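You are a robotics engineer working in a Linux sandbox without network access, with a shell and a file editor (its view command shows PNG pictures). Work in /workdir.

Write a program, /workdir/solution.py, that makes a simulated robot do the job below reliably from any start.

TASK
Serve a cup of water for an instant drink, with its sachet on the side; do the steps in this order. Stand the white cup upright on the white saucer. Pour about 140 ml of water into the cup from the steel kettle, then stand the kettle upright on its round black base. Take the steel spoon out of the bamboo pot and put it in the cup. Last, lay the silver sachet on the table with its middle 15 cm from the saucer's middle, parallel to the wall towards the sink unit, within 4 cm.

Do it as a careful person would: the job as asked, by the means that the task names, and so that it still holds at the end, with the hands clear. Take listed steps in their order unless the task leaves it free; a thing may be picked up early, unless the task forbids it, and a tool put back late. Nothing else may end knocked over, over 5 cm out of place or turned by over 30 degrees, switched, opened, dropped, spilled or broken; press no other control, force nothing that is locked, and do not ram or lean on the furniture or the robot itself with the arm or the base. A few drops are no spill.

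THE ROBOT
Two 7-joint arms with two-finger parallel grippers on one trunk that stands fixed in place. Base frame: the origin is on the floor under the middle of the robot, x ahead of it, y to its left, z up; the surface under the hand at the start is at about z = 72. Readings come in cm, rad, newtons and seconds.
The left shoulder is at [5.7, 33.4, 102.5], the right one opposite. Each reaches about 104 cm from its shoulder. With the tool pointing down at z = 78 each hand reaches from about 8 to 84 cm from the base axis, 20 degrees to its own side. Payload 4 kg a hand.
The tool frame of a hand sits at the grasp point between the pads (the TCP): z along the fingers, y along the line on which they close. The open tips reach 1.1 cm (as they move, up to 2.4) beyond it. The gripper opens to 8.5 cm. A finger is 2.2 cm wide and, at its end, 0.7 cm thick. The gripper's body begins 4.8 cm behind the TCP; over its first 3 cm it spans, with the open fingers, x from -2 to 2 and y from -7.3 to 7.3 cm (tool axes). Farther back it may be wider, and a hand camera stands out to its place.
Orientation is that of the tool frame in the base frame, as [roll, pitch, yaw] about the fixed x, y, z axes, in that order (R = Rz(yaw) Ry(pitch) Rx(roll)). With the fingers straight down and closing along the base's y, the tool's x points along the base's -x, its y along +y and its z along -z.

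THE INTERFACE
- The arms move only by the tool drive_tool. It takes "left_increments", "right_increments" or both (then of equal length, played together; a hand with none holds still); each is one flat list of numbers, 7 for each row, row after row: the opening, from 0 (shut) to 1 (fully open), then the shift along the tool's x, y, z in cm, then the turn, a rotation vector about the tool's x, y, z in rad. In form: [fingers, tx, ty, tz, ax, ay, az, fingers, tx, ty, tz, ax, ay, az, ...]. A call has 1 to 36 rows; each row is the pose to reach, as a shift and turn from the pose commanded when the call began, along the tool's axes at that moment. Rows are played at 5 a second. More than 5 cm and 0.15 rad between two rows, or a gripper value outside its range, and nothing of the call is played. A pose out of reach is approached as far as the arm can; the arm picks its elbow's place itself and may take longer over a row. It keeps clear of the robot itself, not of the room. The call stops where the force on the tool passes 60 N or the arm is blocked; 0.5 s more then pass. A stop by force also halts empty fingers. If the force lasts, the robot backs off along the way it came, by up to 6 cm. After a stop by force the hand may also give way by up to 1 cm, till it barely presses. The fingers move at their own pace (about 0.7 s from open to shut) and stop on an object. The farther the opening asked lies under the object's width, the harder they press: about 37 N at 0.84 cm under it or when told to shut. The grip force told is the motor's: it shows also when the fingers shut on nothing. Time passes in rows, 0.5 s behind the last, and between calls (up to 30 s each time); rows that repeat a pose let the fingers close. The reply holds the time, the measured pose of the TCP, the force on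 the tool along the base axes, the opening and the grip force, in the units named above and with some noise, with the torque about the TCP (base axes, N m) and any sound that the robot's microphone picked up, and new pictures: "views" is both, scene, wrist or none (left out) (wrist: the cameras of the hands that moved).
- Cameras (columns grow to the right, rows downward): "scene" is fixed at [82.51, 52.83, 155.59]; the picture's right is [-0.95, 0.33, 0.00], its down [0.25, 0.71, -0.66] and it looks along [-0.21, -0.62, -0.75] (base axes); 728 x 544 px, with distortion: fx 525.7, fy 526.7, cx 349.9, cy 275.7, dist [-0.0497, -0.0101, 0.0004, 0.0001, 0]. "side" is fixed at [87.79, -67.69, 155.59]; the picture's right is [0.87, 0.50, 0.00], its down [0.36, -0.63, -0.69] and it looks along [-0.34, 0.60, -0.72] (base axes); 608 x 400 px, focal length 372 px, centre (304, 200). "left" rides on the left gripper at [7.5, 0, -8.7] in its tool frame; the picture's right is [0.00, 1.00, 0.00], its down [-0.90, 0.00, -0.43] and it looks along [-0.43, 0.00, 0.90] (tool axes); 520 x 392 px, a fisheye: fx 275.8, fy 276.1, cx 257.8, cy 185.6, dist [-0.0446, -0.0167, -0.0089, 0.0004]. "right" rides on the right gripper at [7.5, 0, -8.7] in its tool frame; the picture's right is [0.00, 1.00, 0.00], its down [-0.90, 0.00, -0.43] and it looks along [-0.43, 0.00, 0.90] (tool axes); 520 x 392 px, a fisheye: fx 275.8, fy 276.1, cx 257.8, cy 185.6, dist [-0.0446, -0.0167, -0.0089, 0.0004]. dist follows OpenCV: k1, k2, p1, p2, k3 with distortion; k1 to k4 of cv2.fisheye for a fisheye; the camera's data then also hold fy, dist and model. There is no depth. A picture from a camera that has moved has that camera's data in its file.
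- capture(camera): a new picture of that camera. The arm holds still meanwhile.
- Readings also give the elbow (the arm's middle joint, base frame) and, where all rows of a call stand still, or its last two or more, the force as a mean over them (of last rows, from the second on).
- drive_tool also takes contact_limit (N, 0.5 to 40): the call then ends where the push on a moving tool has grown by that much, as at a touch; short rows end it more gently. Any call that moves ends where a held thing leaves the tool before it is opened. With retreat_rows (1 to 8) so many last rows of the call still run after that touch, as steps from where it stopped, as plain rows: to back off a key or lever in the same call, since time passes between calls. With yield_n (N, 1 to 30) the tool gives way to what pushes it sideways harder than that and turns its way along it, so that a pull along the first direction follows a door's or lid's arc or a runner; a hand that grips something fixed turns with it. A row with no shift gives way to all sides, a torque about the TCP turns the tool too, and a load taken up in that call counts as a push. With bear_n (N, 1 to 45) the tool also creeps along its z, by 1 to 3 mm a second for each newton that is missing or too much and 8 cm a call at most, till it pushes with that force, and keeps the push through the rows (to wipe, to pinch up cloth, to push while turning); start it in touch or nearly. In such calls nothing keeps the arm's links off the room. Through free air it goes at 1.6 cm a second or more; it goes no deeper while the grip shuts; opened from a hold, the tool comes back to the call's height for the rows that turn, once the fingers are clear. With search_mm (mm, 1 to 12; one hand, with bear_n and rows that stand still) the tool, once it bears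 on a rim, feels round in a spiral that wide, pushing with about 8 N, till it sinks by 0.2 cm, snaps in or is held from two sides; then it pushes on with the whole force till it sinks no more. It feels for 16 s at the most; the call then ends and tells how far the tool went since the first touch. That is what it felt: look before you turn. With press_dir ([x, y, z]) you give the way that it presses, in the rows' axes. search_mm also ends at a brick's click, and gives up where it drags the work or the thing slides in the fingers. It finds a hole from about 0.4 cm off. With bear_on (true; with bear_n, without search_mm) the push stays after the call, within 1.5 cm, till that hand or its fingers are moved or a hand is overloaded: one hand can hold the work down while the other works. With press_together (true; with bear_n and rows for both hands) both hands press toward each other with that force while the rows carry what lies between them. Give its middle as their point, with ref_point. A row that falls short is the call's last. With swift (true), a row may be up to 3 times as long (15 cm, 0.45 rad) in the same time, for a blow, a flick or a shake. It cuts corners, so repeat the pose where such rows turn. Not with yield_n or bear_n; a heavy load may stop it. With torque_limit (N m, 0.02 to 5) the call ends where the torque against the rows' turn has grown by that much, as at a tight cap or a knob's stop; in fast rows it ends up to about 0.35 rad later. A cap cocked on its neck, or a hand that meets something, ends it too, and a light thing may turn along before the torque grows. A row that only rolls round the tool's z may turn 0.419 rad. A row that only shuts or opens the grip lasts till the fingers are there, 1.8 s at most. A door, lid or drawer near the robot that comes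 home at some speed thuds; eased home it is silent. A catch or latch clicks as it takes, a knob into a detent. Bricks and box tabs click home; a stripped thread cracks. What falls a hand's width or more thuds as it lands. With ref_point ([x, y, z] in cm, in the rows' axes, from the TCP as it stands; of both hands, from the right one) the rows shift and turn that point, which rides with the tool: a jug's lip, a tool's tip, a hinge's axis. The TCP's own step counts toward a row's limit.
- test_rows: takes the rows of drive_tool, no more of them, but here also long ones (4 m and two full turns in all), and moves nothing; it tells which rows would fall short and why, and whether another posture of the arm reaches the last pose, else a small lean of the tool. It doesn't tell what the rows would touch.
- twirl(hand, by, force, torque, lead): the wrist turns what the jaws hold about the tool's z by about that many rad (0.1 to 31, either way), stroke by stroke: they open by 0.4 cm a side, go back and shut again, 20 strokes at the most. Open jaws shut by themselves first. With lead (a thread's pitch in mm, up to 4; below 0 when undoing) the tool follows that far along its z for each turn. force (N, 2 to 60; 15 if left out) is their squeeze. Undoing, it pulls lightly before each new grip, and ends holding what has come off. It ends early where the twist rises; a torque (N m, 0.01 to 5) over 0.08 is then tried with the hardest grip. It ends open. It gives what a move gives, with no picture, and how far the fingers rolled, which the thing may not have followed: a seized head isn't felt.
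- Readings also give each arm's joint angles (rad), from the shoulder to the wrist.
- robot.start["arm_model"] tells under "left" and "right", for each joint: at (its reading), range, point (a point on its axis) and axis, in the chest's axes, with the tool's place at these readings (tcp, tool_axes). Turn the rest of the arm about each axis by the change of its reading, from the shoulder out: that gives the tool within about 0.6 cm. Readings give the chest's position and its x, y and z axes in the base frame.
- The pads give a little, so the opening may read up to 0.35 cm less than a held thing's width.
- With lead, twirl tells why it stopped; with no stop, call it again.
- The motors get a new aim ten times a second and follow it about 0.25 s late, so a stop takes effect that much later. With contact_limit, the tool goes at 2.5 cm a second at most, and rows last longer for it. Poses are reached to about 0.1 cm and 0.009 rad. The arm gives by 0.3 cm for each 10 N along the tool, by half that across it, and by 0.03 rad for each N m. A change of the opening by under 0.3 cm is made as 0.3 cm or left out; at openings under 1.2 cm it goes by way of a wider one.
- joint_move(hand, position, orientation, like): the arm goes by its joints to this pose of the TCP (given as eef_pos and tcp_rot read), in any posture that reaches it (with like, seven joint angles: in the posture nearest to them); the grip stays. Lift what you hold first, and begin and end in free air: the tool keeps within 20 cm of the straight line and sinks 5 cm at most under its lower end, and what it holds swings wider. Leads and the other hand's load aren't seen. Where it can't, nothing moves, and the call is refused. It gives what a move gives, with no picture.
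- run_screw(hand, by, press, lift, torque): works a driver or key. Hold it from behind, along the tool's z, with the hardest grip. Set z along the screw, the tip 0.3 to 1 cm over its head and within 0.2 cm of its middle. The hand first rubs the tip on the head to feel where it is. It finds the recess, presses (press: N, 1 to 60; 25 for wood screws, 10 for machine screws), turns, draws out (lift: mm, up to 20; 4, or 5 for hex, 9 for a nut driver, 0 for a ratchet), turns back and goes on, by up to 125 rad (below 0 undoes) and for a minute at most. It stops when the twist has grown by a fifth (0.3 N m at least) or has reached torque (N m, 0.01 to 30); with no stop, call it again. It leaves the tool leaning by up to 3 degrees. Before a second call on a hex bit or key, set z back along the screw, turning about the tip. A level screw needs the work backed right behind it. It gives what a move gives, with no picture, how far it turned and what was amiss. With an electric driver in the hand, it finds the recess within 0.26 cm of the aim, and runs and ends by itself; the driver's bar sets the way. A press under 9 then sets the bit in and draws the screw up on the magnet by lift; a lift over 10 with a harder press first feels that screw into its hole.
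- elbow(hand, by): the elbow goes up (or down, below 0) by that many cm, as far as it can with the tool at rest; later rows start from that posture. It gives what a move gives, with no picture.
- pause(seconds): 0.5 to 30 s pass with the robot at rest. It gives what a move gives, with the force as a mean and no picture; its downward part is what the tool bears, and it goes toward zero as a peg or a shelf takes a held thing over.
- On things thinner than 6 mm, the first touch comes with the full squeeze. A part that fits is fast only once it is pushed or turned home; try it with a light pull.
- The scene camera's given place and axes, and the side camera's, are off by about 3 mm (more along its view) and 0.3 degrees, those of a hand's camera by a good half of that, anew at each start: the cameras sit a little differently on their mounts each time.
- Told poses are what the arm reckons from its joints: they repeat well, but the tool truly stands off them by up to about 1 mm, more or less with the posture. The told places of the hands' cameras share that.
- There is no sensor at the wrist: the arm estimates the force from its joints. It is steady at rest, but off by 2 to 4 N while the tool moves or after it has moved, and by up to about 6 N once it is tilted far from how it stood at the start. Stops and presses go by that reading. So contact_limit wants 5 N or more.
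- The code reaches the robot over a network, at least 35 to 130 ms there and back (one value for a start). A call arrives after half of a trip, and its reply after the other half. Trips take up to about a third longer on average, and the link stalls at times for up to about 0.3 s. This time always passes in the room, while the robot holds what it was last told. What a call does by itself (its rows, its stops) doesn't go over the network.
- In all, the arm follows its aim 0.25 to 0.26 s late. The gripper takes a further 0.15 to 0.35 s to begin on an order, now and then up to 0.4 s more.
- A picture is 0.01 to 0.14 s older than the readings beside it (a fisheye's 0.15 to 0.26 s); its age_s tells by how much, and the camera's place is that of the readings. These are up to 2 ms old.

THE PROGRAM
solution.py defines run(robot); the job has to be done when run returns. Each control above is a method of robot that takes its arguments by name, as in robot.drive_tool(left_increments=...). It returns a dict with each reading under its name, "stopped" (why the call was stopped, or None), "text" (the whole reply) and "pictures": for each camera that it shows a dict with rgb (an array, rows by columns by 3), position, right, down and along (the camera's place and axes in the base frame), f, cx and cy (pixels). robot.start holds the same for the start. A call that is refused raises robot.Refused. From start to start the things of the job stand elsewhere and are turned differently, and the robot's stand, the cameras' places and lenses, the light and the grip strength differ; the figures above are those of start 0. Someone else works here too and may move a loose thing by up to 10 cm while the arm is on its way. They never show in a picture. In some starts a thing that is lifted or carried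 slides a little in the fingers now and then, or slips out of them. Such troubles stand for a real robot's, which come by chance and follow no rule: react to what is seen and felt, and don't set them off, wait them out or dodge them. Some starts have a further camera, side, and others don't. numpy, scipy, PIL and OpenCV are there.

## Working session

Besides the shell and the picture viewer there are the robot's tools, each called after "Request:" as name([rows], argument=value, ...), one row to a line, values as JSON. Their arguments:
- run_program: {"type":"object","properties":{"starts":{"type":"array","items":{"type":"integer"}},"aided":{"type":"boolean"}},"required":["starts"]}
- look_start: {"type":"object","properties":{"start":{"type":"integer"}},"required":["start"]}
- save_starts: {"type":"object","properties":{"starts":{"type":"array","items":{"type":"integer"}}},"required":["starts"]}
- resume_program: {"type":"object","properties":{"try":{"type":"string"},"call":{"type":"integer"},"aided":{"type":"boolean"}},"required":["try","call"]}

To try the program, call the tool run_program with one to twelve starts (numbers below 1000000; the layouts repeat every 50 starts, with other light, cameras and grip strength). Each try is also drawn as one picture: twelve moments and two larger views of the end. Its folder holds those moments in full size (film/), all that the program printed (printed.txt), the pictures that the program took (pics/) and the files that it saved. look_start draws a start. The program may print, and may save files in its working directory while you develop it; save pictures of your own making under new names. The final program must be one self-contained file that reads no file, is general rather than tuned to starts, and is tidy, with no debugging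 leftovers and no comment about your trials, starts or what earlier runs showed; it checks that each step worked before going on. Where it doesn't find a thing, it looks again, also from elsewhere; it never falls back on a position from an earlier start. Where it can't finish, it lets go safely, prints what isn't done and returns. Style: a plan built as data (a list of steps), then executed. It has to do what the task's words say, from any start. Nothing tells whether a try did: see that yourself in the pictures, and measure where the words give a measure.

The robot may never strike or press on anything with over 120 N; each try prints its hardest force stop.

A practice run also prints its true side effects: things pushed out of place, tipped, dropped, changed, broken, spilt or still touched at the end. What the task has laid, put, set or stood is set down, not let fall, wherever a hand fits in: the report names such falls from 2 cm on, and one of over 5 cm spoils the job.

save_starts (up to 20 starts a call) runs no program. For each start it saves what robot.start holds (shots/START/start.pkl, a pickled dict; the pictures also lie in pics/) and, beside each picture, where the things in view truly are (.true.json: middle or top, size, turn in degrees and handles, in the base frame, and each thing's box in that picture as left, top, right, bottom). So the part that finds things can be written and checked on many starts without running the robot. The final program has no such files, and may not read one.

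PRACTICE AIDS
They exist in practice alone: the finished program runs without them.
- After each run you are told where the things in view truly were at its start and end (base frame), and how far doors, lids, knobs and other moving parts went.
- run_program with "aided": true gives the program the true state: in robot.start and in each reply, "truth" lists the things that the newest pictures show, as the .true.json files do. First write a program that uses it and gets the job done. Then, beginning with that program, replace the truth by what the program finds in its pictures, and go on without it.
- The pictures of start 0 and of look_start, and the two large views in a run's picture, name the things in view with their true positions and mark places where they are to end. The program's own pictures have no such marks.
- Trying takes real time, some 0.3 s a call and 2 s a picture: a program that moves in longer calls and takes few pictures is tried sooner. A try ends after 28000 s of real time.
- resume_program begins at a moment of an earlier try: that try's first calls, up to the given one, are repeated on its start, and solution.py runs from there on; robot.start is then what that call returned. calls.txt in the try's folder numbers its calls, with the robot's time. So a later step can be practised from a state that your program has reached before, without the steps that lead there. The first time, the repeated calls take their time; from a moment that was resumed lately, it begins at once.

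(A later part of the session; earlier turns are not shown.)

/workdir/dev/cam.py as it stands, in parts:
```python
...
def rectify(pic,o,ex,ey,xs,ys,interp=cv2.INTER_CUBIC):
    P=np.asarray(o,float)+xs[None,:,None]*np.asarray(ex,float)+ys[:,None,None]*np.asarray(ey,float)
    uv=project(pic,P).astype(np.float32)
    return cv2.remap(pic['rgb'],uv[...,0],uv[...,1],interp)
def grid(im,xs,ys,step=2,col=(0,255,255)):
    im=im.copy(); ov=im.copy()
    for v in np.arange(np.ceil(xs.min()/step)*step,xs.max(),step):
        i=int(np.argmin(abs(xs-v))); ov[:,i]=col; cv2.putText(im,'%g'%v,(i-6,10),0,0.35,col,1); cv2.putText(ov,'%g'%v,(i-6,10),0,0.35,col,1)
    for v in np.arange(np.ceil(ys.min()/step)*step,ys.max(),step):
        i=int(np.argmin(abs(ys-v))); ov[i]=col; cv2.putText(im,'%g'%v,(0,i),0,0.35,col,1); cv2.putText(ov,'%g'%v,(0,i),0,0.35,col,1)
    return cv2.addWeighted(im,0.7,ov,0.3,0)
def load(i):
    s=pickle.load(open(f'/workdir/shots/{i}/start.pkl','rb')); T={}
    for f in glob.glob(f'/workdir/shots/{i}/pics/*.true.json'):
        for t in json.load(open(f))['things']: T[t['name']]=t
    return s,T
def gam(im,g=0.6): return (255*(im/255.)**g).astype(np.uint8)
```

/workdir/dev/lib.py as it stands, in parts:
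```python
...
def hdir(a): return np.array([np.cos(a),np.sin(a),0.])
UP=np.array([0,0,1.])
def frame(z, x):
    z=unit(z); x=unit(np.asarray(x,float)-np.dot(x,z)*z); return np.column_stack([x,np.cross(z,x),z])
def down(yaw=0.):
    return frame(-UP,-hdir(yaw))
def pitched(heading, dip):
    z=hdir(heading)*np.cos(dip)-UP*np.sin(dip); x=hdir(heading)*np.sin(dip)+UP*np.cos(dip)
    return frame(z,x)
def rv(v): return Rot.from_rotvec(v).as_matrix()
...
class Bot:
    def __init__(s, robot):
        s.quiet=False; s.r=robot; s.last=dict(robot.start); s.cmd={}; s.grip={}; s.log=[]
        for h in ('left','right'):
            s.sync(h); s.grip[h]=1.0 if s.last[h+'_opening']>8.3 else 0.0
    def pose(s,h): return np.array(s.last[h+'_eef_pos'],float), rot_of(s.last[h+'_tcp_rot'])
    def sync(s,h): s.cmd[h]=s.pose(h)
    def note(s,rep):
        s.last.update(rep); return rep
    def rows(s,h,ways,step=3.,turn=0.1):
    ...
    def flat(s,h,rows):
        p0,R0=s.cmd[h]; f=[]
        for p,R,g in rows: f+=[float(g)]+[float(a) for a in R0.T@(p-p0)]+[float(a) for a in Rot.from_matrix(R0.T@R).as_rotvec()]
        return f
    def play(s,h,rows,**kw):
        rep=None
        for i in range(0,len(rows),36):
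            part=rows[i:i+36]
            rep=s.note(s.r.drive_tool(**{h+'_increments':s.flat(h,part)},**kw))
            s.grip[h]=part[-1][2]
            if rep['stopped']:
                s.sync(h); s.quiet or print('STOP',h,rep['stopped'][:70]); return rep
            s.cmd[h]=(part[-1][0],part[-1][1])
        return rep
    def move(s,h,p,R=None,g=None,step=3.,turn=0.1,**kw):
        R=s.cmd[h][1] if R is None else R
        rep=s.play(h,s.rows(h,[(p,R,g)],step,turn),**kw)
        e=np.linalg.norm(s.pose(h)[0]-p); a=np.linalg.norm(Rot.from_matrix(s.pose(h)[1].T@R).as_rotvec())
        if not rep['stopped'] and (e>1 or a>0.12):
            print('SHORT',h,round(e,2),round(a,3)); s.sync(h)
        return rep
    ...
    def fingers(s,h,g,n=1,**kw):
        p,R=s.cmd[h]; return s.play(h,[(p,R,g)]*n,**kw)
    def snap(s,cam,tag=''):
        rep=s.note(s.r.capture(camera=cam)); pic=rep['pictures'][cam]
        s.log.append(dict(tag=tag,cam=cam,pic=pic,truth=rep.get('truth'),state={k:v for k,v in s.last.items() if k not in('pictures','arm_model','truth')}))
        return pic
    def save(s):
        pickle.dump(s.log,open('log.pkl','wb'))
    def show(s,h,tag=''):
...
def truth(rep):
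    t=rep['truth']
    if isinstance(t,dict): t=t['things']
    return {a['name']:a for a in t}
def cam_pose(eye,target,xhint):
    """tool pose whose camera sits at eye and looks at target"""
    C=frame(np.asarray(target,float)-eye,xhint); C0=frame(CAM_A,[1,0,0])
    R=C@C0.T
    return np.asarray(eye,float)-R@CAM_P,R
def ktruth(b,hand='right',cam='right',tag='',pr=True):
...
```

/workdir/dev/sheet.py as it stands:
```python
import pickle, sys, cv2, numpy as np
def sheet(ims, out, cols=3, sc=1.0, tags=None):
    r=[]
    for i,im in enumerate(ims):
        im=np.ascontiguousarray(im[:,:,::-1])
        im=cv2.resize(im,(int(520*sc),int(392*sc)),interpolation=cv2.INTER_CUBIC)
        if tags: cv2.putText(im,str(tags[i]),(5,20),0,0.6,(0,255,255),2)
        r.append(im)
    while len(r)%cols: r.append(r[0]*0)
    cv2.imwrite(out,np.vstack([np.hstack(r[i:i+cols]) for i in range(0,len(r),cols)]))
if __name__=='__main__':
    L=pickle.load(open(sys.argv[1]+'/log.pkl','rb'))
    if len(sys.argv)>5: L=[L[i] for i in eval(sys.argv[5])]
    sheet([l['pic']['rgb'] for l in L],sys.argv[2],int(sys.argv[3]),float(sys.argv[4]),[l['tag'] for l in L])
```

```bash
cd /workdir; cat > dev/e7.py <<'E'
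def run(robot):
    b=Bot(robot); b.quiet=False
    T=truth(robot.start)
    a=np.radians(T['cup']['yaw']); c=np.array(T['cup']['centre'])-1.35*hdir(a); c[2]=72
    S=np.array(T['saucer']['centre']); S[2]=72
    R=down(0); off=np.array([0,4.4,0])
    b.move('left',c+off+[0,0,16],R,g=0.4)
    b.move('left',c+off+[0,0,6.2],step=2,contact_limit=10)
    b.fingers('left',0)
    b.move('left',c+off+[0,0,12],step=2)
    b.move('right',[50,-25,112],down(-1.6))
    b.move('left',S+off+[0,0,12])
    b.move('left',S+off+[0,0,8],step=2)
    rep=b.move('left',S+off+[0,0,6],step=0.3,contact_limit=6)
    b.fingers('left',0.4); b.move('left',S+off+[0,0,16]); b.snap('left','cup'); t=truth(b.last); print(t['cup'])
    a=np.radians(t['cup']['yaw']); c=np.array(t['cup']['centre'])-1.35*hdir(a); c[2]=72
    b.move('left',S+[0,22,30],down(1.5),g=1)
    p,R=cam_pose(c+[-3,14,22],c+[0,0,7],UP); b.move('left',p,R); b.snap('left','empty')
    k,Rk=ktruth(b,pr=False); a=np.arctan2(Rk[1,0],Rk[0,0])
    b.move('right',k+24*hdir(a)+[0,0,36],pitched(a+np.pi,np.radians(60)))
    R=pitched(a+np.pi,np.radians(-7)); H=k+10.3*hdir(a)+[0,0,16.2]
    b.move('right',H-10*R[:,2],R,g=0.75)
    b.move('right',H-1.5*R[:,2],R)
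    b.move('right',H,R,step=0.25,contact_limit=5)
    b.fingers('right',0); ktruth(b,tag='grip')
    b.move('right',H+[0,0,10],step=1); k,Rk=ktruth(b,tag='lift')
    hd=np.radians(115)
    def go(deg,tag):
        nonlocal k,Rk
        p,R=b.pose('right'); lip=R.T@(k+Rk@[-8.3,0,19.8]-p); Q=R.T@Rk
        R1=pitched(hd,np.radians(deg)); up=(R1@Q)[:,2]
        sp=c-1.5*hdir(hd)+UP*max(11.5,19.8*up[2]+(3 if deg>35 else 9))
        b.move('right',sp-R1@lip,R1,step=1.5,turn=0.06); b.note(robot.pause(seconds=1.5))
        k,Rk=ktruth(b,cam='left',tag=tag)
    for d in [-7,15,30,40]+list(range(44,116,4))+[100,80,60,40,20,-7]:
        go(d,str(d))
    b.save()
E
cat dev/lib.py dev/e7.py > solution.py
```

```text
(no output)
```

Request:
run_program(starts=[20], aided=true)

```text
start 20: the program ran to its end; ended at 129 s after 112 calls; force stops 0; side effects: spilled 3 ml or g; something was spilt; picture: runs/011_start20/film.png
truly, at the start (base frame, cm): cup middle [50.7, 42.4, 75.0], turned -83.0 degrees; saucer middle [47.0, 13.8, 72.9], turned -90.0 degrees; electric kettle middle [68.5, -16.6, 82.9], turned -93.0 degrees; kettle base top [98.8, -31.9, 73.6], turned 28.0 degrees; spoon middle [78.7, 21.1, 79.9], turned 142.0 degrees; drink sachet middle [98.5, -1.1, 72.5], turned -130.0 degrees; pale worktable top top [77.7, -9.0, 72.0], turned -90.0 degrees; kettle lid middle [68.7, -13.1, 92.6], turned to -0.0 degrees (shut 0.0, open 78.0); kettle switch middle [68.2, -23.7, 93.7], turned to 0.0 degrees (shut 0.0, open 14.0); bamboo pot middle [80.0, 20.0, 77.0], turned -90.0 degrees
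truly, at the end (base frame, cm): cup middle [47.1, 13.0, 75.5], turned -84.0 degrees; saucer middle [47.0, 13.8, 72.9], turned -90.0 degrees; electric kettle middle [67.4, -20.2, 82.9], turned -67.0 degrees; kettle base top [98.8, -31.9, 73.6], turned 28.0 degrees; spoon middle [78.7, 21.1, 79.9], turned 142.0 degrees; drink sachet middle [98.5, -1.1, 72.5], turned -130.0 degrees; pale worktable top top [77.7, -9.0, 72.0], turned -90.0 degrees; kettle lid middle [66.0, -16.9, 92.6], turned to -0.0 degrees (shut 0.0, open 78.0); bamboo pot middle [80.0, 20.0, 77.0], turned -90.0 degrees
truly, parts that move: kettle lid turns from 0 (shut) to 78 (open) degrees: -0 at the start, -0 to -0 on the way, -0 at the end; kettle switch turns from 0 (shut) to 14 (open) degrees: 0 at the start, 0 to 0 on the way, 0 at the end
.7  39.7] | open 0.00 gf 16 Fz 1.9
SHORT right 42.02 0.771
  60    t69 roll -0.0 tilt 0.1 yaw -67 foot 72.0| tcp [-30.8 -10.7  39.7] | open 0.00 gf 17 Fz 2.0
SHORT right 43.73 0.841
  64    t72 roll -0.0 tilt 0.1 yaw -67 foot 72.0| tcp [-30.8 -10.7  39.7] | open 0.00 gf 17 Fz 2.0
SHORT right 44.09 0.88
  68    t76 roll -0.0 tilt 0.1 yaw -67 foot 72.0| tcp [-31.8 -10.9  38.7] | open 0.00 gf 16 Fz 0.2
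SHORT right 45.95 0.95
  72    t78 roll -0.0 tilt 0.1 yaw -67 foot 72.0| tcp [-31.8 -10.9  38.7] | open 0.00 gf 17 Fz 0.1
SHORT right 47.83 1.02
  76    t81 roll -0.0 tilt 0.1 yaw -67 foot 72.0| tcp [-31.8 -10.9  38.7] | open 0.00 gf 17 Fz 0.2
SHORT right 49.75 1.089
  80    t84 roll -0.0 tilt 0.1 yaw -67 foot 72.0| tcp [-31.8 -10.9  38.7] | open 0.00 gf 17 Fz 0.2
SHORT right 51.23 1.159
  84    t87 roll -0.0 tilt 0.1 yaw -67 foot 72.0| tcp [-31.8 -10.9  38.7] | open 0.00 gf 16 Fz 0.2
SHORT right 52.15 1.229
  88    t90 roll -0.0 tilt 0.1 yaw -67 foot 72.0| tcp [-31.8 -10.9  38.7] | open 0.00 gf 17 Fz 0.2
SHORT right 52.99 1.299
  92    t93 roll -0.0 tilt 0.1 yaw -67 foot 72.0| tcp [-31.8 -10.9  38.7] | open 0.00 gf 17 Fz 0.2
SHORT right 53.68 1.369
  96    t96 roll -0.0 tilt 0.1 yaw -67 foot 72.0| tcp [-31.8 -10.9  38.6] | open 0.00 gf 16 Fz 0.1
SHORT right 54.39 1.439
  100   t100 roll -0.0 tilt 0.1 yaw -67 foot 72.0| tcp [-31.8 -10.9  38.6] | open 0.00 gf 16 Fz 0.0
SHORT right 55.05 1.508
  104   t103 roll -0.0 tilt 0.1 yaw -67 foot 72.0| tcp [-31.8 -10.9  38.6] | open 0.00 gf 17 Fz 0.0
SHORT right 55.63 1.578
  108   t107 roll -0.0 tilt 0.1 yaw -67 foot 72.0| tcp [-31.8 -10.9  38.6] | open 0.00 gf 16 Fz 0.1
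SHORT right 56.14 1.648
  112   t111 roll -0.0 tilt 0.1 yaw -67 foot 72.0| tcp [-31.8 -10.9  38.6] | open 0.00 gf 16 Fz 0.0
SHORT right 54.39 1.439
  100   t114 roll -0.0 tilt 0.1 yaw -67 foot 72.0| tcp [-31.8 -10.9  38.6] | open 0.00 gf 16 Fz 0.0
SHORT right 49.67 1.089
  80    t117 roll -0.0 tilt 0.1 yaw -67 foot 72.0| tcp [-31.8 -10.9  38.6] | open 0.00 gf 17 Fz 0.1
SHORT right 40.68 0.74
  60    t120 roll -0.0 tilt 0.1 yaw -67 foot 72.0| tcp [-31.8 -10.9  38.6] | open 0.00 gf 17 Fz 0.0
SHORT right 33.57 0.391
  40    t123 roll -0.0 tilt 0.1 yaw -67 foot 72.0| tcp [-31.8 -10.9  38.6] | open 0.00 gf 16 Fz 0.0
SHORT right 28.91 0.042
  20    t126 roll -0.0 tilt 0.1 yaw -67 foot 72.0| tcp [-31.8 -10.9  38.6] | open 0.00 gf 16 Fz 0.1
SHORT right 23.2 0.429
  -7    t129 roll -0.0 tilt 0.1 yaw -67 foot 72.0| tcp [-31.8 -10.9  38.6] | open 0.00 gf 17 Fz 0.1
```

```bash
cd /workdir; d=$(ls -d runs/* | tail -1); head -14 $d/printed.txt | cut -c1-220
```

```text
STOP left stopped in row 5 (left hand): the force on the tool changed by as much
{'name': 'cup', 'centre': [47.1, 13.0, 75.5], 'size': [12.1, 9.4, 6.0], 'yaw': -84.0, 'tilt': 0, 'foot_top_z': [72.5, 78.5], 'handles': [[47.7, 7.4, 76.7]]}
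SHORT left 6.35 0.422
SHORT left 15.72 1.337
  grip  t35 roll 0.0 tilt -0.1 yaw -93 foot 72.0| tcp [10.4  0.  16.2] | open 3.12 gf 13 Fz 1.4
  lift  t38 roll 1.3 tilt 14.3 yaw -95 foot 71.7| tcp [ 9.9 -0.1 22.6] | open 3.36 gf 21 Fz -7.9
STOP right stopped in row 10 (right hand): the held thing left the tool; the comm
  -7    t43 roll 14.6 tilt 30.9 yaw -95 foot 70.3| tcp [11.4  0.4 25.8] | open 0.00 gf 16 Fz 5.1
  15    t49 roll 0.0 tilt 0.1 yaw -67 foot 72.0| tcp [-27.6 -10.1  39.5] | open 0.00 gf 17 Fz 2.2
SHORT right 28.47 0.248
  30    t52 roll -0.0 tilt 0.1 yaw -67 foot 72.0| tcp [-30.7 -10.7  39.7] | open 0.00 gf 16 Fz 2.2
SHORT right 34.55 0.422
  40    t55 roll -0.0 tilt 0.1 yaw -67 foot 72.0| tcp [-30.7 -10.7  39.7] | open 0.00 gf 17 Fz 2.2
SHORT right 35.9 0.492
```

```bash
cd /workdir
cat > dev/e8.py <<'E'
def run(robot):
    b=Bot(robot)
    b.fingers('right',0); b.fingers('left',0); b.note(robot.pause(seconds=1))
    print('GF',b.last['right_gripper_force'],b.last['left_gripper_force'])
E
cat dev/lib.py dev/e8.py > solution.py
```

```text
(no output)
```

Request:
run_program(starts=[3,17,26,42,48,70], aided=true)

```text
start 3: the program ran to its end; ended at 5 s after 3 calls; force stops 0; side effects: none; picture: runs/012_start3/film.png
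truly, at the start (base frame, cm): cup middle [41.3, 23.9, 75.0], turned -113.0 degrees; saucer middle [64.1, 1.2, 72.9], turned -90.0 degrees; electric kettle middle [53.2, -31.2, 82.9], turned -133.0 degrees; kettle base top [93.4, -20.4, 73.6], turned 103.0 degrees; spoon middle [73.7, 21.1, 79.9], turned 142.0 degrees; drink sachet middle [70.8, -22.2, 72.5], turned 100.0 degrees; pale worktable top top [72.7, -9.0, 72.0], turned -90.0 degrees; kettle lid middle [55.6, -28.6, 92.6], turned to -0.0 degrees (shut 0.0, open 78.0); kettle switch middle [48.3, -36.4, 93.7], turned to 0.0 degrees (shut 0.0, open 14.0); bamboo pot middle [75.0, 20.0, 77.0], turned -90.0 degrees; tear strip middle [66.8, -22.9, 72.5], turned 100.0 degrees
truly, at the end (base frame, cm): cup middle [41.3, 23.9, 75.0], turned -113.0 degrees; saucer middle [64.1, 1.2, 72.9], turned -90.0 degrees; electric kettle middle [53.2, -31.2, 82.9], turned -133.0 degrees; kettle base top [93.4, -20.4, 73.6], turned 103.0 degrees; spoon middle [73.7, 21.1, 79.9], turned 142.0 degrees; drink sachet middle [70.8, -22.2, 72.5], turned 100.0 degrees; pale worktable top top [72.7, -9.0, 72.0], turned -90.0 degrees; kettle lid middle [55.6, -28.6, 92.6], turned to -0.0 degrees (shut 0.0, open 78.0); kettle switch middle [48.3, -36.4, 93.7], turned to 0.0 degrees (shut 0.0, open 14.0); bamboo pot middle [75.0, 20.0, 77.0], turned -90.0 degrees; tear strip middle [66.8, -22.9, 72.5], turned 100.0 degrees
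truly, parts that move: kettle lid turns from 0 (shut) to 78 (open) degrees: -0 at the start, -0 to -0 on the way, -0 at the end; kettle switch turns from 0 (shut) to 14 (open) degrees: 0 at the start, 0 to 0 on the way, 0 at the end
GF 27.1 26.4

start 17: the program ran to its end; ended at 5 s after 3 calls; force stops 0; side effects: none; picture: runs/012_start17/film.png
truly, at the start (base frame, cm): cup middle [42.5, 12.6, 75.0], turned 39.0 degrees; saucer middle [64.3, 3.2, 72.9], turned -90.0 degrees; electric kettle middle [60.7, -40.2, 82.9], turned -100.0 degrees; kettle base top [89.3, -18.4, 73.6], turned -74.0 degrees; spoon middle [73.7, 21.1, 79.9], turned 142.0 degrees; drink sachet middle [85.8, 4.0, 72.5], turned 122.0 degrees; pale worktable top top [72.7, -9.0, 72.0], turned -90.0 degrees; kettle lid middle [61.2, -36.8, 92.6], turned to -0.0 degrees (shut 0.0, open 78.0); kettle switch middle [59.5, -47.3, 93.7], turned to 0.0 degrees (shut 0.0, open 14.0)
truly, at the end (base frame, cm): cup middle [42.5, 12.6, 75.0], turned 39.0 degrees; saucer middle [64.3, 3.2, 72.9], turned -90.0 degrees; electric kettle middle [60.7, -40.2, 82.9], turned -100.0 degrees; kettle base top [89.3, -18.4, 73.6], turned -74.0 degrees; spoon middle [73.7, 21.1, 79.9], turned 142.0 degrees; drink sachet middle [85.8, 4.0, 72.5], turned 122.0 degrees; pale worktable top top [72.7, -9.0, 72.0], turned -90.0 degrees; kettle lid middle [61.2, -36.8, 92.6], turned to -0.0 degrees (shut 0.0, open 78.0); kettle switch middle [59.5, -47.3, 93.7], turned to 0.0 degrees (shut 0.0, open 14.0)
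truly, parts that move: kettle lid turns from 0 (shut) to 78 (open) degrees: -0 at the start, -0 to -0 on the way, -0 at the end; kettle switch turns from 0 (shut) to 14 (open) degrees: 0 at the start, 0 to 0 on the way, 0 at the end
GF 27.2 25.3

start 26: the program ran to its end; ended at 5 s after 3 calls; force stops 0; side effects: none; picture: runs/012_start26/film.png
truly, at the start (base frame, cm): cup middle [44.2, 36.3, 75.0], turned 19.0 degrees; saucer middle [54.2, -4.3, 72.9], turned -90.0 degrees; electric kettle middle [52.0, -42.2, 82.9], turned -106.0 degrees; kettle base top [96.0, -23.7, 73.6], turned -132.0 degrees; spoon middle [73.7, 16.1, 79.9], turned 142.0 degrees; drink sachet middle [93.5, -8.9, 72.5], turned 155.0 degrees; pale worktable top top [72.8, -14.0, 72.0], turned -90.0 degrees; kettle lid middle [53.0, -38.9, 92.6], turned to -0.0 degrees (shut 0.0, open 78.0); kettle switch middle [50.0, -49.1, 93.7], turned to 0.0 degrees (shut 0.0, open 14.0); bamboo pot middle [75.0, 15.0, 77.0], turned -90.0 degrees
truly, at the end (base frame, cm): cup middle [44.2, 36.3, 75.0], turned 19.0 degrees; saucer middle [54.2, -4.3, 72.9], turned -90.0 degrees; electric kettle middle [52.0, -42.2, 82.9], turned -106.0 degrees; kettle base top [96.0, -23.7, 73.6], turned -132.0 degrees; spoon middle [73.7, 16.1, 79.9], turned 142.0 degrees; drink sachet middle [93.5, -8.9, 72.5], turned 155.0 degrees; pale worktable top top [72.8, -14.0, 72.0], turned -90.0 degrees; kettle lid middle [53.0, -38.9, 92.6], turned to -0.0 degrees (shut 0.0, open 78.0); kettle switch middle [50.0, -49.1, 93.7], turned to 0.0 degrees (shut 0.0, open 14.0); bamboo pot middle [75.0, 15.0, 77.0], turned -90.0 degrees
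truly, parts that move: kettle lid turns from 0 (shut) to 78 (open) degrees: -0 at the start, -0 to -0 on the way, -0 at the end; kettle switch turns from 0 (shut) to 14 (open) degrees: 0 at the start, 0 to 0 on the way, 0 at the end
GF 28.3 28.9

start 42: the program ran to its end; ended at 5 s after 3 calls; force stops 0; side effects: none; picture: runs/012_start42/film.png
truly, at the start (base frame, cm): cup middle [42.6, 10.0, 75.0], turned 142.0 degrees; saucer middle [58.6, 8.5, 72.9], turned -90.0 degrees; electric kettle middle [56.9, -36.1, 82.9], turned -117.0 degrees; kettle base top [87.0, -13.6, 73.6], turned -67.0 degrees; spoon middle [73.7, 26.1, 79.9], turned 142.0 degrees; drink sachet middle [84.6, 8.4, 72.5], turned -95.0 degrees; pale worktable top top [72.7, -4.0, 72.0], turned -90.0 degrees; kettle lid middle [58.5, -33.0, 92.6], turned to -0.0 degrees (shut 0.0, open 78.0); kettle switch middle [53.7, -42.5, 93.7], turned to 0.0 degrees (shut 0.0, open 14.0); bamboo pot middle [75.0, 25.0, 77.0], turned -90.0 degrees
truly, at the end (base frame, cm): cup middle [42.6, 10.0, 75.0], turned 142.0 degrees; saucer middle [58.6, 8.5, 72.9], turned -90.0 degrees; electric kettle middle [56.9, -36.1, 82.9], turned -117.0 degrees; kettle base top [87.0, -13.6, 73.6], turned -67.0 degrees; spoon middle [73.7, 26.1, 79.9], turned 142.0 degrees; drink sachet middle [84.6, 8.4, 72.5], turned -95.0 degrees; pale worktable top top [72.7, -4.0, 72.0], turned -90.0 degrees; kettle lid middle [58.5, -33.0, 92.6], turned to -0.0 degrees (shut 0.0, open 78.0); kettle switch middle [53.7, -42.5, 93.7], turned to 0.0 degrees (shut 0.0, open 14.0); bamboo pot middle [75.0, 25.0, 77.0], turned -90.0 degrees
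truly, parts that move: kettle lid turns from 0 (shut) to 78 (open) degrees: -0 at the start, -0 to -0 on the way, -0 at the end; kettle switch turns from 0 (shut) to 14 (open) degrees: 0 at the start, 0 to 0 on the way, 0 at the end
GF 33.1 32.7

start 48: the program ran to its end; ended at 5 s after 3 calls; force stops 0; side effects: none; picture: runs/012_start48/film.png
truly, at the start (base frame, cm): cup middle [47.7, 27.0, 75.0], turned 13.0 degrees; saucer middle [51.3, 8.9, 72.9], turned -90.0 degrees; electric kettle middle [50.7, -39.9, 82.9], turned -127.0 degrees; kettle base top [80.2, -23.9, 73.6], turned -154.0 degrees; spoon middle [73.7, 21.1, 79.9], turned 142.0 degrees; drink sachet middle [88.7, -6.8, 72.5], turned 151.0 degrees; pale worktable top top [72.7, -9.0, 72.0], turned -90.0 degrees; kettle lid middle [52.9, -37.1, 92.6], turned to -0.0 degrees (shut 0.0, open 78.0); kettle switch middle [46.5, -45.6, 93.7], turned to 0.0 degrees (shut 0.0, open 14.0); bamboo pot middle [75.0, 20.0, 77.0], turned -90.0 degrees; kettle base middle [80.2, -23.9, 73.2], turned -154.0 degrees
truly, at the end (base frame, cm): cup middle [47.7, 27.0, 75.0], turned 13.0 degrees; saucer middle [51.3, 8.9, 72.9], turned -90.0 degrees; electric kettle middle [50.7, -39.9, 82.9], turned -127.0 degrees; kettle base top [80.2, -23.9, 73.6], turned -154.0 degrees; spoon middle [73.7, 21.1, 79.9], turned 142.0 degrees; drink sachet middle [88.7, -6.8, 72.5], turned 151.0 degrees; pale worktable top top [72.7, -9.0, 72.0], turned -90.0 degrees; kettle lid middle [52.9, -37.1, 92.6], turned to -0.0 degrees (shut 0.0, open 78.0); kettle switch middle [46.5, -45.6, 93.7], turned to 0.0 degrees (shut 0.0, open 14.0); bamboo pot middle [75.0, 20.0, 77.0], turned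 -90.0 degrees; kettle base middle [80.2, -23.9, 73.2], turned -154.0 degrees
truly, parts that move: kettle lid turns from 0 (shut) to 78 (open) degrees: -0 at the start, -0 to -0 on the way, -0 at the end; kettle switch turns from 0 (shut) to 14 (open) degrees: 0 at the start, 0 to 0 on the way, 0 at the end
GF 17.1 17.1

start 70: the program ran to its end; ended at 5 s after 3 calls; force stops 0; side effects: none; picture: runs/012_start70/film.png
truly, at the start (base frame, cm): cup middle [50.7, 42.4, 75.0], turned -83.0 degrees; saucer middle [47.0, 13.8, 72.9], turned -90.0 degrees; electric kettle middle [68.5, -16.6, 82.9], turned -93.0 degrees; kettle base top [98.8, -31.9, 73.6], turned 28.0 degrees; spoon middle [78.7, 21.1, 79.9], turned 142.0 degrees; drink sachet middle [98.5, -1.1, 72.5], turned -130.0 degrees; pale worktable top top [77.7, -9.0, 72.0], turned -90.0 degrees; kettle lid middle [68.7, -13.1, 92.6], turned to -0.0 degrees (shut 0.0, open 78.0); kettle switch middle [68.2, -23.7, 93.7], turned to 0.0 degrees (shut 0.0, open 14.0); bamboo pot middle [80.0, 20.0, 77.0], turned -90.0 degrees
truly, at the end (base frame, cm): cup middle [50.7, 42.4, 75.0], turned -83.0 degrees; saucer middle [47.0, 13.8, 72.9], turned -90.0 degrees; electric kettle middle [68.5, -16.6, 82.9], turned -93.0 degrees; kettle base top [98.8, -31.9, 73.6], turned 28.0 degrees; spoon middle [78.7, 21.1, 79.9], turned 142.0 degrees; drink sachet middle [98.5, -1.1, 72.5], turned -130.0 degrees; pale worktable top top [77.7, -9.0, 72.0], turned -90.0 degrees; kettle lid middle [68.7, -13.1, 92.6], turned to -0.0 degrees (shut 0.0, open 78.0); kettle switch middle [68.2, -23.7, 93.7], turned to 0.0 degrees (shut 0.0, open 14.0); bamboo pot middle [80.0, 20.0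, 77.0], turned -90.0 degrees
truly, parts that move: kettle lid turns from 0 (shut) to 78 (open) degrees: -0 at the start, -0 to -0 on the way, -0 at the end; kettle switch turns from 0 (shut) to 14 (open) degrees: 0 at the start, 0 to 0 on the way, 0 at the end
GF 31.9 32.4
```

```bash
cd /workdir; cat > dev/e9.py <<'E'
def span(k,Rk,rc,zc,al,deep,dip,side=1):
    out,s,up=Rk[:,0],Rk[:,1]*side,Rk[:,2]
    al=np.radians(al); x=out*np.cos(al)+up*np.sin(al); n=up*np.cos(al)-out*np.sin(al)
    z=s*np.cos(np.radians(dip))-n*np.sin(np.radians(dip))
    return k+rc*out+zc*up+deep*z, frame(z,x)
def run(robot):
    b=Bot(robot); b.quiet=False
    b.move('right',[50,-25,112],down(-1.6))
    k,Rk=ktruth(b,pr=False)
    first=True
    for rc,zc,al,g in SWEEP:
        print('=== ',rc,zc,al,g)
        if first:
            p,R=span(k,Rk,rc,zc,al+20,-12,40); b.move('right',p+[0,0,12],R,g=1); first=False
            p,R=span(k,Rk,12,13,al+20,-12,10); b.move('right',p,R); b.snap('right','profile')
        b.move('right',*span(k,Rk,rc+0.4,zc+0.3,al+17,-8,10),g=min(1,(g+1)/8.5))
        b.move('right',*span(k,Rk,rc+0.4,zc+0.3,al+17,0.5,10),step=1,contact_limit=6); ktruth(b,tag='in')
        p,R=span(k,Rk,rc,zc,al,0.5,10)
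        b.move('right',p,R,turn=0.04); b.fingers('right',g/8.5); ktruth(b,tag='grip')
        b.move('right',p+[0,0,7],step=1); ktruth(b,tag='lift')
        b.play('right',b.rows('right',[(p+[3,0,7],R),(p+[-3,0,9],R),(p+[0,3,7],R),(p+[0,0,7],R)],step=2))
        b.note(robot.pause(seconds=8)); ktruth(b,tag='wait'); b.snap('scene','wait')
        b.move('right',p+[0,0,0.3],step=0.5)
        b.move('right',*span(k,Rk,rc+0.4,zc+0.3,al+17,0.5,10),g=min(1,(g+1)/8.5),turn=0.04); b.sync('right')
        b.move('right',b.cmd['right'][0]-10*R[:,2]); k,Rk=ktruth(b,pr=False)
    b.save()
SWEEP=[(12.63,8.95,18,6.75),(12.28,7.85,18.5,5.5),(13.15,11.5,27.6,7.4),(12.1,8.65,7.7,8.5)]
E
cat dev/lib.py dev/e9.py > solution.py
```

```text
(no output)
```

Request:
run_program(starts=[20], aided=true)

```text
start 20: the program ran to its end; ended at 140 s after 69 calls; force stops 0; side effects: none; picture: runs/013_start20/film.png
truly, at the start (base frame, cm): cup middle [50.7, 42.4, 75.0], turned -83.0 degrees; saucer middle [47.0, 13.8, 72.9], turned -90.0 degrees; electric kettle middle [68.5, -16.6, 82.9], turned -93.0 degrees; kettle base top [98.8, -31.9, 73.6], turned 28.0 degrees; spoon middle [78.7, 21.1, 79.9], turned 142.0 degrees; drink sachet middle [98.5, -1.1, 72.5], turned -130.0 degrees; pale worktable top top [77.7, -9.0, 72.0], turned -90.0 degrees; kettle lid middle [68.7, -13.1, 92.6], turned to -0.0 degrees (shut 0.0, open 78.0); kettle switch middle [68.2, -23.7, 93.7], turned to 0.0 degrees (shut 0.0, open 14.0); bamboo pot middle [80.0, 20.0, 77.0], turned -90.0 degrees
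truly, at the end (base frame, cm): cup middle [50.7, 42.4, 75.0], turned -83.0 degrees; saucer middle [47.0, 13.8, 72.9], turned -90.0 degrees; electric kettle middle [74.2, -19.2, 82.9], turned -131.0 degrees; kettle base top [98.8, -31.9, 73.6], turned 28.0 degrees; spoon middle [78.7, 21.1, 79.9], turned 142.0 degrees; drink sachet middle [98.5, -1.1, 72.5], turned -130.0 degrees; pale worktable top top [77.7, -9.0, 72.0], turned -90.0 degrees; kettle switch middle [69.5, -24.6, 93.7], turned to 0.0 degrees (shut 0.0, open 14.0); kettle lid middle [76.5, -16.6, 92.6], turned to -0.0 degrees (shut 0.0, open 78.0); kettle base middle [98.8, -31.9, 73.2], turned 28.0 degrees; mug middle [93.0, -47.0, 76.7], turned -150.0 degrees; bamboo pot middle [80.0, 20.0, 77.0], turned -90.0 degrees
truly, parts that move: kettle lid turns from 0 (shut) to 78 (open) degrees: -0 at the start, -0 to -0 on the way, -0 at the end; kettle switch turns from 0 (shut) to 14 (open) degrees: 0 at the start, 0 to 0 on the way, 0 at the end
===  12.63 8.95 18 6.75
  in    t19 roll -0.2 tilt -0.1 yaw -93 foot 72.0| tcp [13.1  0.4  9.2] | open 7.80 gf 0 Fz 2.3
  grip  t23 roll -0.2 tilt -0.1 yaw -93 foot 72.0| tcp [12.7  0.4  8.9] | open 6.84 gf 0 Fz 2.2
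  lift  t26 roll -7.2 tilt 7.2 yaw -107 foot 75.6| tcp [12.3  0.4  8.6] | open 7.32 gf 20 Fz -12.6
  wait  t38 roll -7.4 tilt 6.1 yaw -109 foot 76.1| tcp [12.3  0.4  8.6] | open 7.20 gf 18 Fz -13.6
STOP right stopped in row 14 (right hand): the held thing left the tool; the comm
===  12.28 7.85 18.5 5.5
  in    t52 roll 0.0 tilt -0.2 yaw -106 foot 72.0| tcp [12.8  0.5  8.1] | open 6.56 gf 0 Fz 0.1
  grip  t55 roll 0.2 tilt -0.4 yaw -107 foot 71.9| tcp [12.3  0.4  7.5] | open 5.36 gf 18 Fz 3.8
STOP right stopped in row 2 (right hand): the held thing left the tool; the comma
  lift  t57 roll -0.9 tilt 1.4 yaw -124 foot 72.6| tcp [12.3  0.6  8.1] | open 6.12 gf 23 Fz -14.9
  wait  t69 roll -0.2 tilt 0.6 yaw -121 foot 78.3| tcp [12.3  0.6  8.1] | open 6.08 gf 21 Fz -13.9
===  13.15 11.5 27.6 7.4
  in    t82 roll -0.1 tilt -0.1 yaw -120 foot 72.0| tcp [13.5  0.5 11.7] | open 8.44 gf 0 Fz 0.2
STOP right stopped in row 1 (right hand): the held thing left the tool; the comma
  grip  t87 roll -0.1 tilt -0.0 yaw -120 foot 72.0| tcp [13.1  0.4 11.5] | open 8.40 gf 1 Fz 0.5
  lift  t90 roll 3.0 tilt -0.1 yaw -120 foot 78.3| tcp [13.2  0.2 11.5] | open 7.92 gf 20 Fz -13.2
  wait  t102 roll 3.2 tilt -0.1 yaw -120 foot 78.5| tcp [13.2  0.2 11.5] | open 7.84 gf 20 Fz -13.3
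===  12.1 8.65 7.7 8.5
  in    t116 roll 0.1 tilt -0.0 yaw -121 foot 72.0| tcp [12.5  0.4  8.9] | open 8.40 gf 0 Fz 1.7
  grip  t119 roll 0.1 tilt -0.0 yaw -121 foot 72.0| tcp [12.2  0.5  8.5] | open 8.52 gf 2 Fz -2.8
  lift  t121 roll -1.5 tilt 2.5 yaw -131 foot 77.6| tcp [12.   0.4  8.5] | open 8.52 gf 3 Fz -15.2
  wait  t132 roll -1.7 tilt 2.2 yaw -132 foot 77.5| tcp [12.1  0.5  8.5] | open 8.52 gf 4 Fz -14.0
```

```bash
cd /workdir; cat > dev/t2.py <<'E'
from cam import *
L=pickle.load(open('/workdir/runs/013_start20/log.pkl','rb'))
print([(i,l['tag'],l['cam']) for i,l in enumerate(L)])
l=[l for l in L if l['tag']=='profile'][0]
a=np.radians(-93); e=np.array([np.cos(a),np.sin(a),0]); c=np.array([68.5,-16.6,72])-3.45*e
xs=np.arange(4,18,0.028); ys=np.arange(23,1,-0.028)
im=grid(gam(rectify(l['pic'],c,e,[0,0,1],xs,ys)),xs,ys,1)
r=[gam(l['pic']['rgb']) for l in L if l['tag']=='wait' and l['cam']=='right'][:4]
m=np.vstack([np.hstack(r[:2]),np.hstack(r[2:4])])
cv2.imwrite('/workdir/pics/a.png',np.hstack([im[:784],m])[:,:,::-1])
E
cd dev; python3 t2.py
```

```text
[(0, '', 'right'), (1, 'profile', 'right'), (2, 'in', 'right'), (3, 'grip', 'right'), (4, 'lift', 'right'), (5, 'wait', 'right'), (6, 'wait', 'scene'), (7, '', 'right'), (8, 'in', 'right'), (9, 'grip', 'right'), (10, 'lift', 'right'), (11, 'wait', 'right'), (12, 'wait', 'scene'), (13, '', 'right'), (14, 'in', 'right'), (15, 'grip', 'right'), (16, 'lift', 'right'), (17, 'wait', 'right'), (18, 'wait', 'scene'), (19, '', 'right'), (20, 'in', 'right'), (21, 'grip', 'right'), (22, 'lift', 'right'), (23, 'wait', 'right'), (24, 'wait', 'scene'), (25, '', 'right')]
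```

View /workdir/pics/a.png

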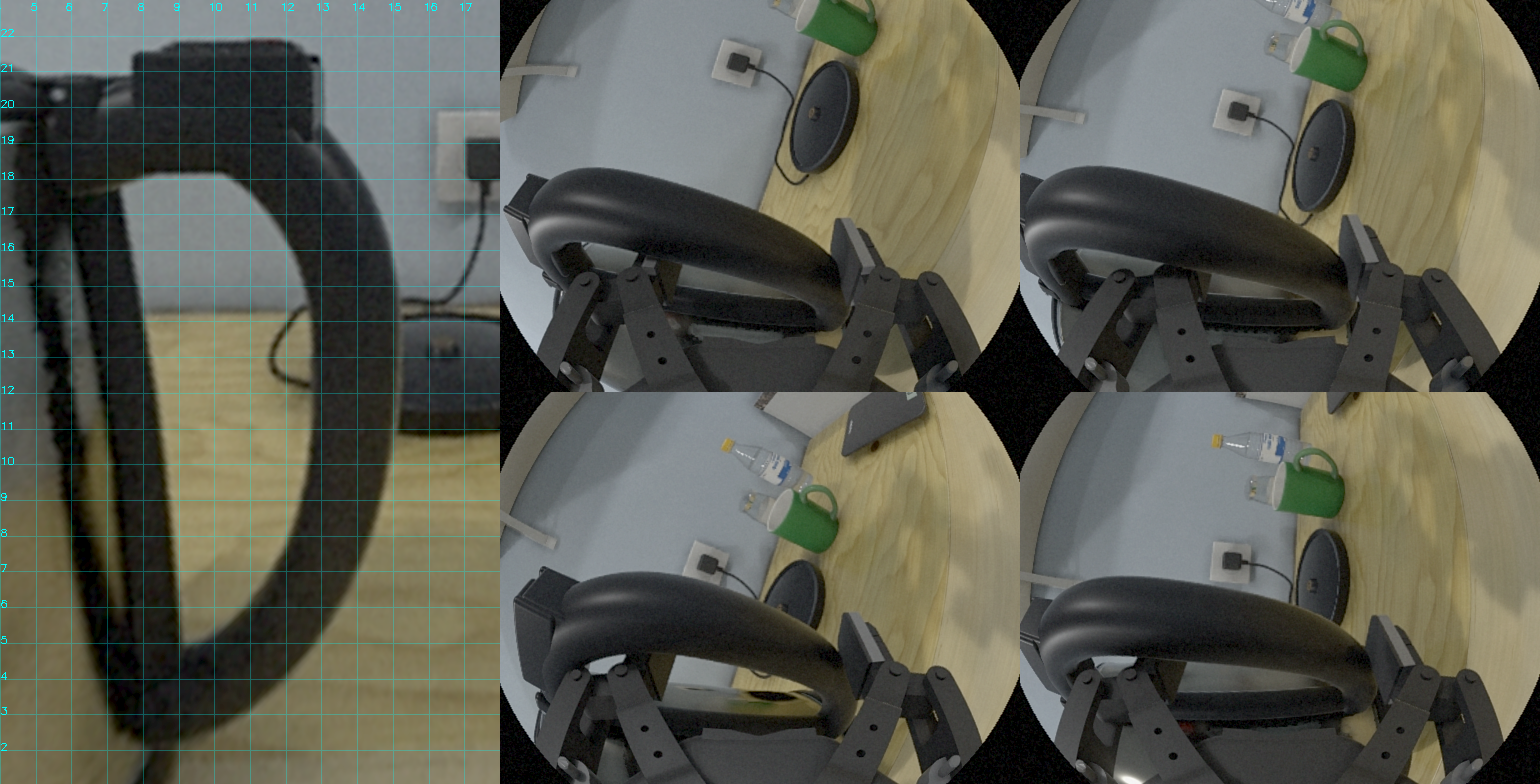

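```bash
cd /workdir
cat > dev/kin.py <<'E'
import numpy as np
from scipy.spatial.transform import Rotation as Rot
class Arm:
    def __init__(s,start,hand):
        m=start['arm_model'][hand]; s.at=np.array(m['at']); s.lim=np.array(m['range']); c=np.array(start['chest position'])
        s.pt=np.array(m['point'])+c; s.ax=np.array(m['axis']); s.ax/=np.linalg.norm(s.ax,axis=1)[:,None]
        s.tcp=np.array(m['tcp'])+c; s.R0=Rot.from_matrix(np.array(m['tool_axes']).T).as_matrix()
        s.K=[np.array([[0,-a[2],a[1]],[a[2],0,-a[0]],[-a[1],a[0],0]]) for a in s.ax]; s.K2=[k@k for k in s.K]
    def fk(s,q):
        R=np.eye(3); t=np.zeros(3); P=np.empty((7,3)); A=np.empty((7,3))
        for i,d in enumerate(np.asarray(q)-s.at):
            P[i]=R@s.pt[i]+t; A[i]=R@s.ax[i]
            R=R@(np.eye(3)+np.sin(d)*s.K[i]+(1-np.cos(d))*s.K2[i]); t=P[i]-R@s.pt[i]
        return R@s.tcp+t,R@s.R0,P,A
    def jac(s,q):
        p,R,P,A=s.fk(q); return p,R,np.vstack([np.cross(A,p-P).T/100,A.T]),P
E
python3 - <<'E'
import re
s=open('/workdir/dev/lib.py').read()
s=s.replace("            s.grip[h]=part[-1][2]\n","            s.grip[h]=part[-1][2]; s.moves.append((h,q0,part,list(rep[h+'_joint angles']),rep['stopped']))\n")
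s=s.replace("            part=rows[i:i+36]\n","            part=rows[i:i+36]; q0=list(s.last[h+'_joint angles'])\n")
s=s.replace("s.log=[]","s.log=[]; s.moves=[]")
s=s.replace("pickle.dump(s.log,open('log.pkl','wb'))","pickle.dump(s.log,open('log.pkl','wb')); pickle.dump(s.moves,open('moves.pkl','wb'))")
s=s.replace("s.sync(h); s.quiet or print('STOP',h,rep['stopped'][:70]); return rep","""if 'left the tool' in rep['stopped']:
                    n=int(rep['stopped'].split('row ')[1].split()[0]); s.sync(h); print('(alarm)',end=' ')
                    return s.play(h,rows[i+n-1:],**kw)
                s.sync(h); s.quiet or print('STOP',h,rep['stopped'][:70]); return rep""")
s=s.replace("print('SHORT',h,round(e,2),round(a,3))","print('SHORT',h,round(e,2),round(a,3),rep[h+'_joint angles'],rep['text'].split('chest axes')[1][60:400])")
s+='''
def span(k,Rk,rc,zc,al,deep,dip,side=-1):
    out,s,up=Rk[:,0],Rk[:,1]*side,Rk[:,2]
    al=np.radians(al); x=out*np.cos(al)+up*np.sin(al); n=up*np.cos(al)-out*np.sin(al)
    z=s*np.cos(np.radians(dip))-n*np.sin(np.radians(dip))
    return k+rc*out+zc*up+deep*z, frame(z,x)
def kframe(h,tilt): return rv(UP*h)@rv([0,-tilt,0])
'''
open('/workdir/dev/lib.py','w').write(s)
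E
cat > dev/e10.py <<'E'
def run(robot):
    b=Bot(robot); b.quiet=False
    T=truth(robot.start)
    a=np.radians(T['cup']['yaw']); c=np.array(T['cup']['centre'])-1.35*hdir(a); c[2]=72
    S=np.array(T['saucer']['centre']); S[2]=72
    R=down(0); off=np.array([0,4.4,0])
    b.move('left',c+off+[0,0,16],R,g=0.4)
    b.move('left',c+off+[0,0,6.2],step=2,contact_limit=10)
    b.fingers('left',0)
    b.move('left',c+off+[0,0,12],step=2)
    k,Rk=ktruth(b,pr=False)
    rc,zc,al,g=HOLD
    p,R=span(k,Rk,rc,zc,al+15,-14,45); b.move('right',p+[0,0,18],R,g=1); print(b.last['right_joint angles'])
    b.move('left',S+off+[0,0,12])
    b.move('left',S+off+[0,0,8],step=2)
    rep=b.move('left',S+off+[0,0,6],step=0.3,contact_limit=6)
    b.fingers('left',0.4); b.move('left',S+off+[0,0,16]); b.snap('left','cup'); t=truth(b.last)
    a=np.radians(t['cup']['yaw']); c=np.array(t['cup']['centre'])-1.35*hdir(a); c[2]=72
    b.move('left',S+[0,22,28],down(1.5),g=1)
    p,R=cam_pose(c+[0,15,22],c+[0,0,7],UP); b.move('left',p,R); b.snap('left','empty'); print(b.last['left_joint angles'])
    p,R=span(k,Rk,rc+0.4,zc+0.5,al+15,-8,0)
    print(robot.test_rows(right_increments=b.flat('right',[(p,R,1),(p+[0,-90,0],R,1)])))
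    b.move('right',p,R); print(b.last['right_joint angles'])
    b.move('right',*span(k,Rk,rc+0.4,zc+0.5,al+15,0.5,0),step=1,contact_limit=6); ktruth(b,tag='in')
    p,R=span(k,Rk,rc,zc,al,0.5,0)
    b.move('right',p,R,turn=0.04); b.fingers('right',g/8.5); ktruth(b,tag='grip')
    h=np.arctan2(Rk[1,0],Rk[0,0]); toe=k-8*hdir(h); K1=kframe(h,0.2)
    p,R=span(toe+8*K1[:,0],K1,rc,zc,al,0.5,0); b.move('right',p,R,turn=0.03); ktruth(b,tag='toe')
    b.move('right',p+[0,0,9],step=1); k,Rk=ktruth(b,tag='lift')
    h=np.radians(215)
    def go(deg,tag):
        nonlocal k,Rk
        p,R=b.pose('right'); lip=R.T@(k+Rk@[-8.3,0,19.8]-p)
        K=kframe(h,np.radians(deg)); R1=span(k,K,rc,zc,al,0.5,0)[1]; up=(R1@R.T@Rk)[:,2]
        sp=c+(1.5 if deg>35 else 5)*hdir(h)+UP*max(10.5,19.8*up[2]+(3 if deg>35 else 9))
        b.move('right',sp-R1@lip,R1,step=1.5,turn=0.06); b.note(robot.pause(seconds=1.5))
        k,Rk=ktruth(b,cam='left',tag=tag)
    for d in [15,30,42]+list(range(50,84,3))+[70,55,40,20]:
        go(d,str(d))
    print(b.last['right_joint angles'])
    b.save()
HOLD=(12.1,8.65,7.7,8.5)
E
cat dev/lib.py dev/e10.py > solution.py
```

```text
(no output)
```

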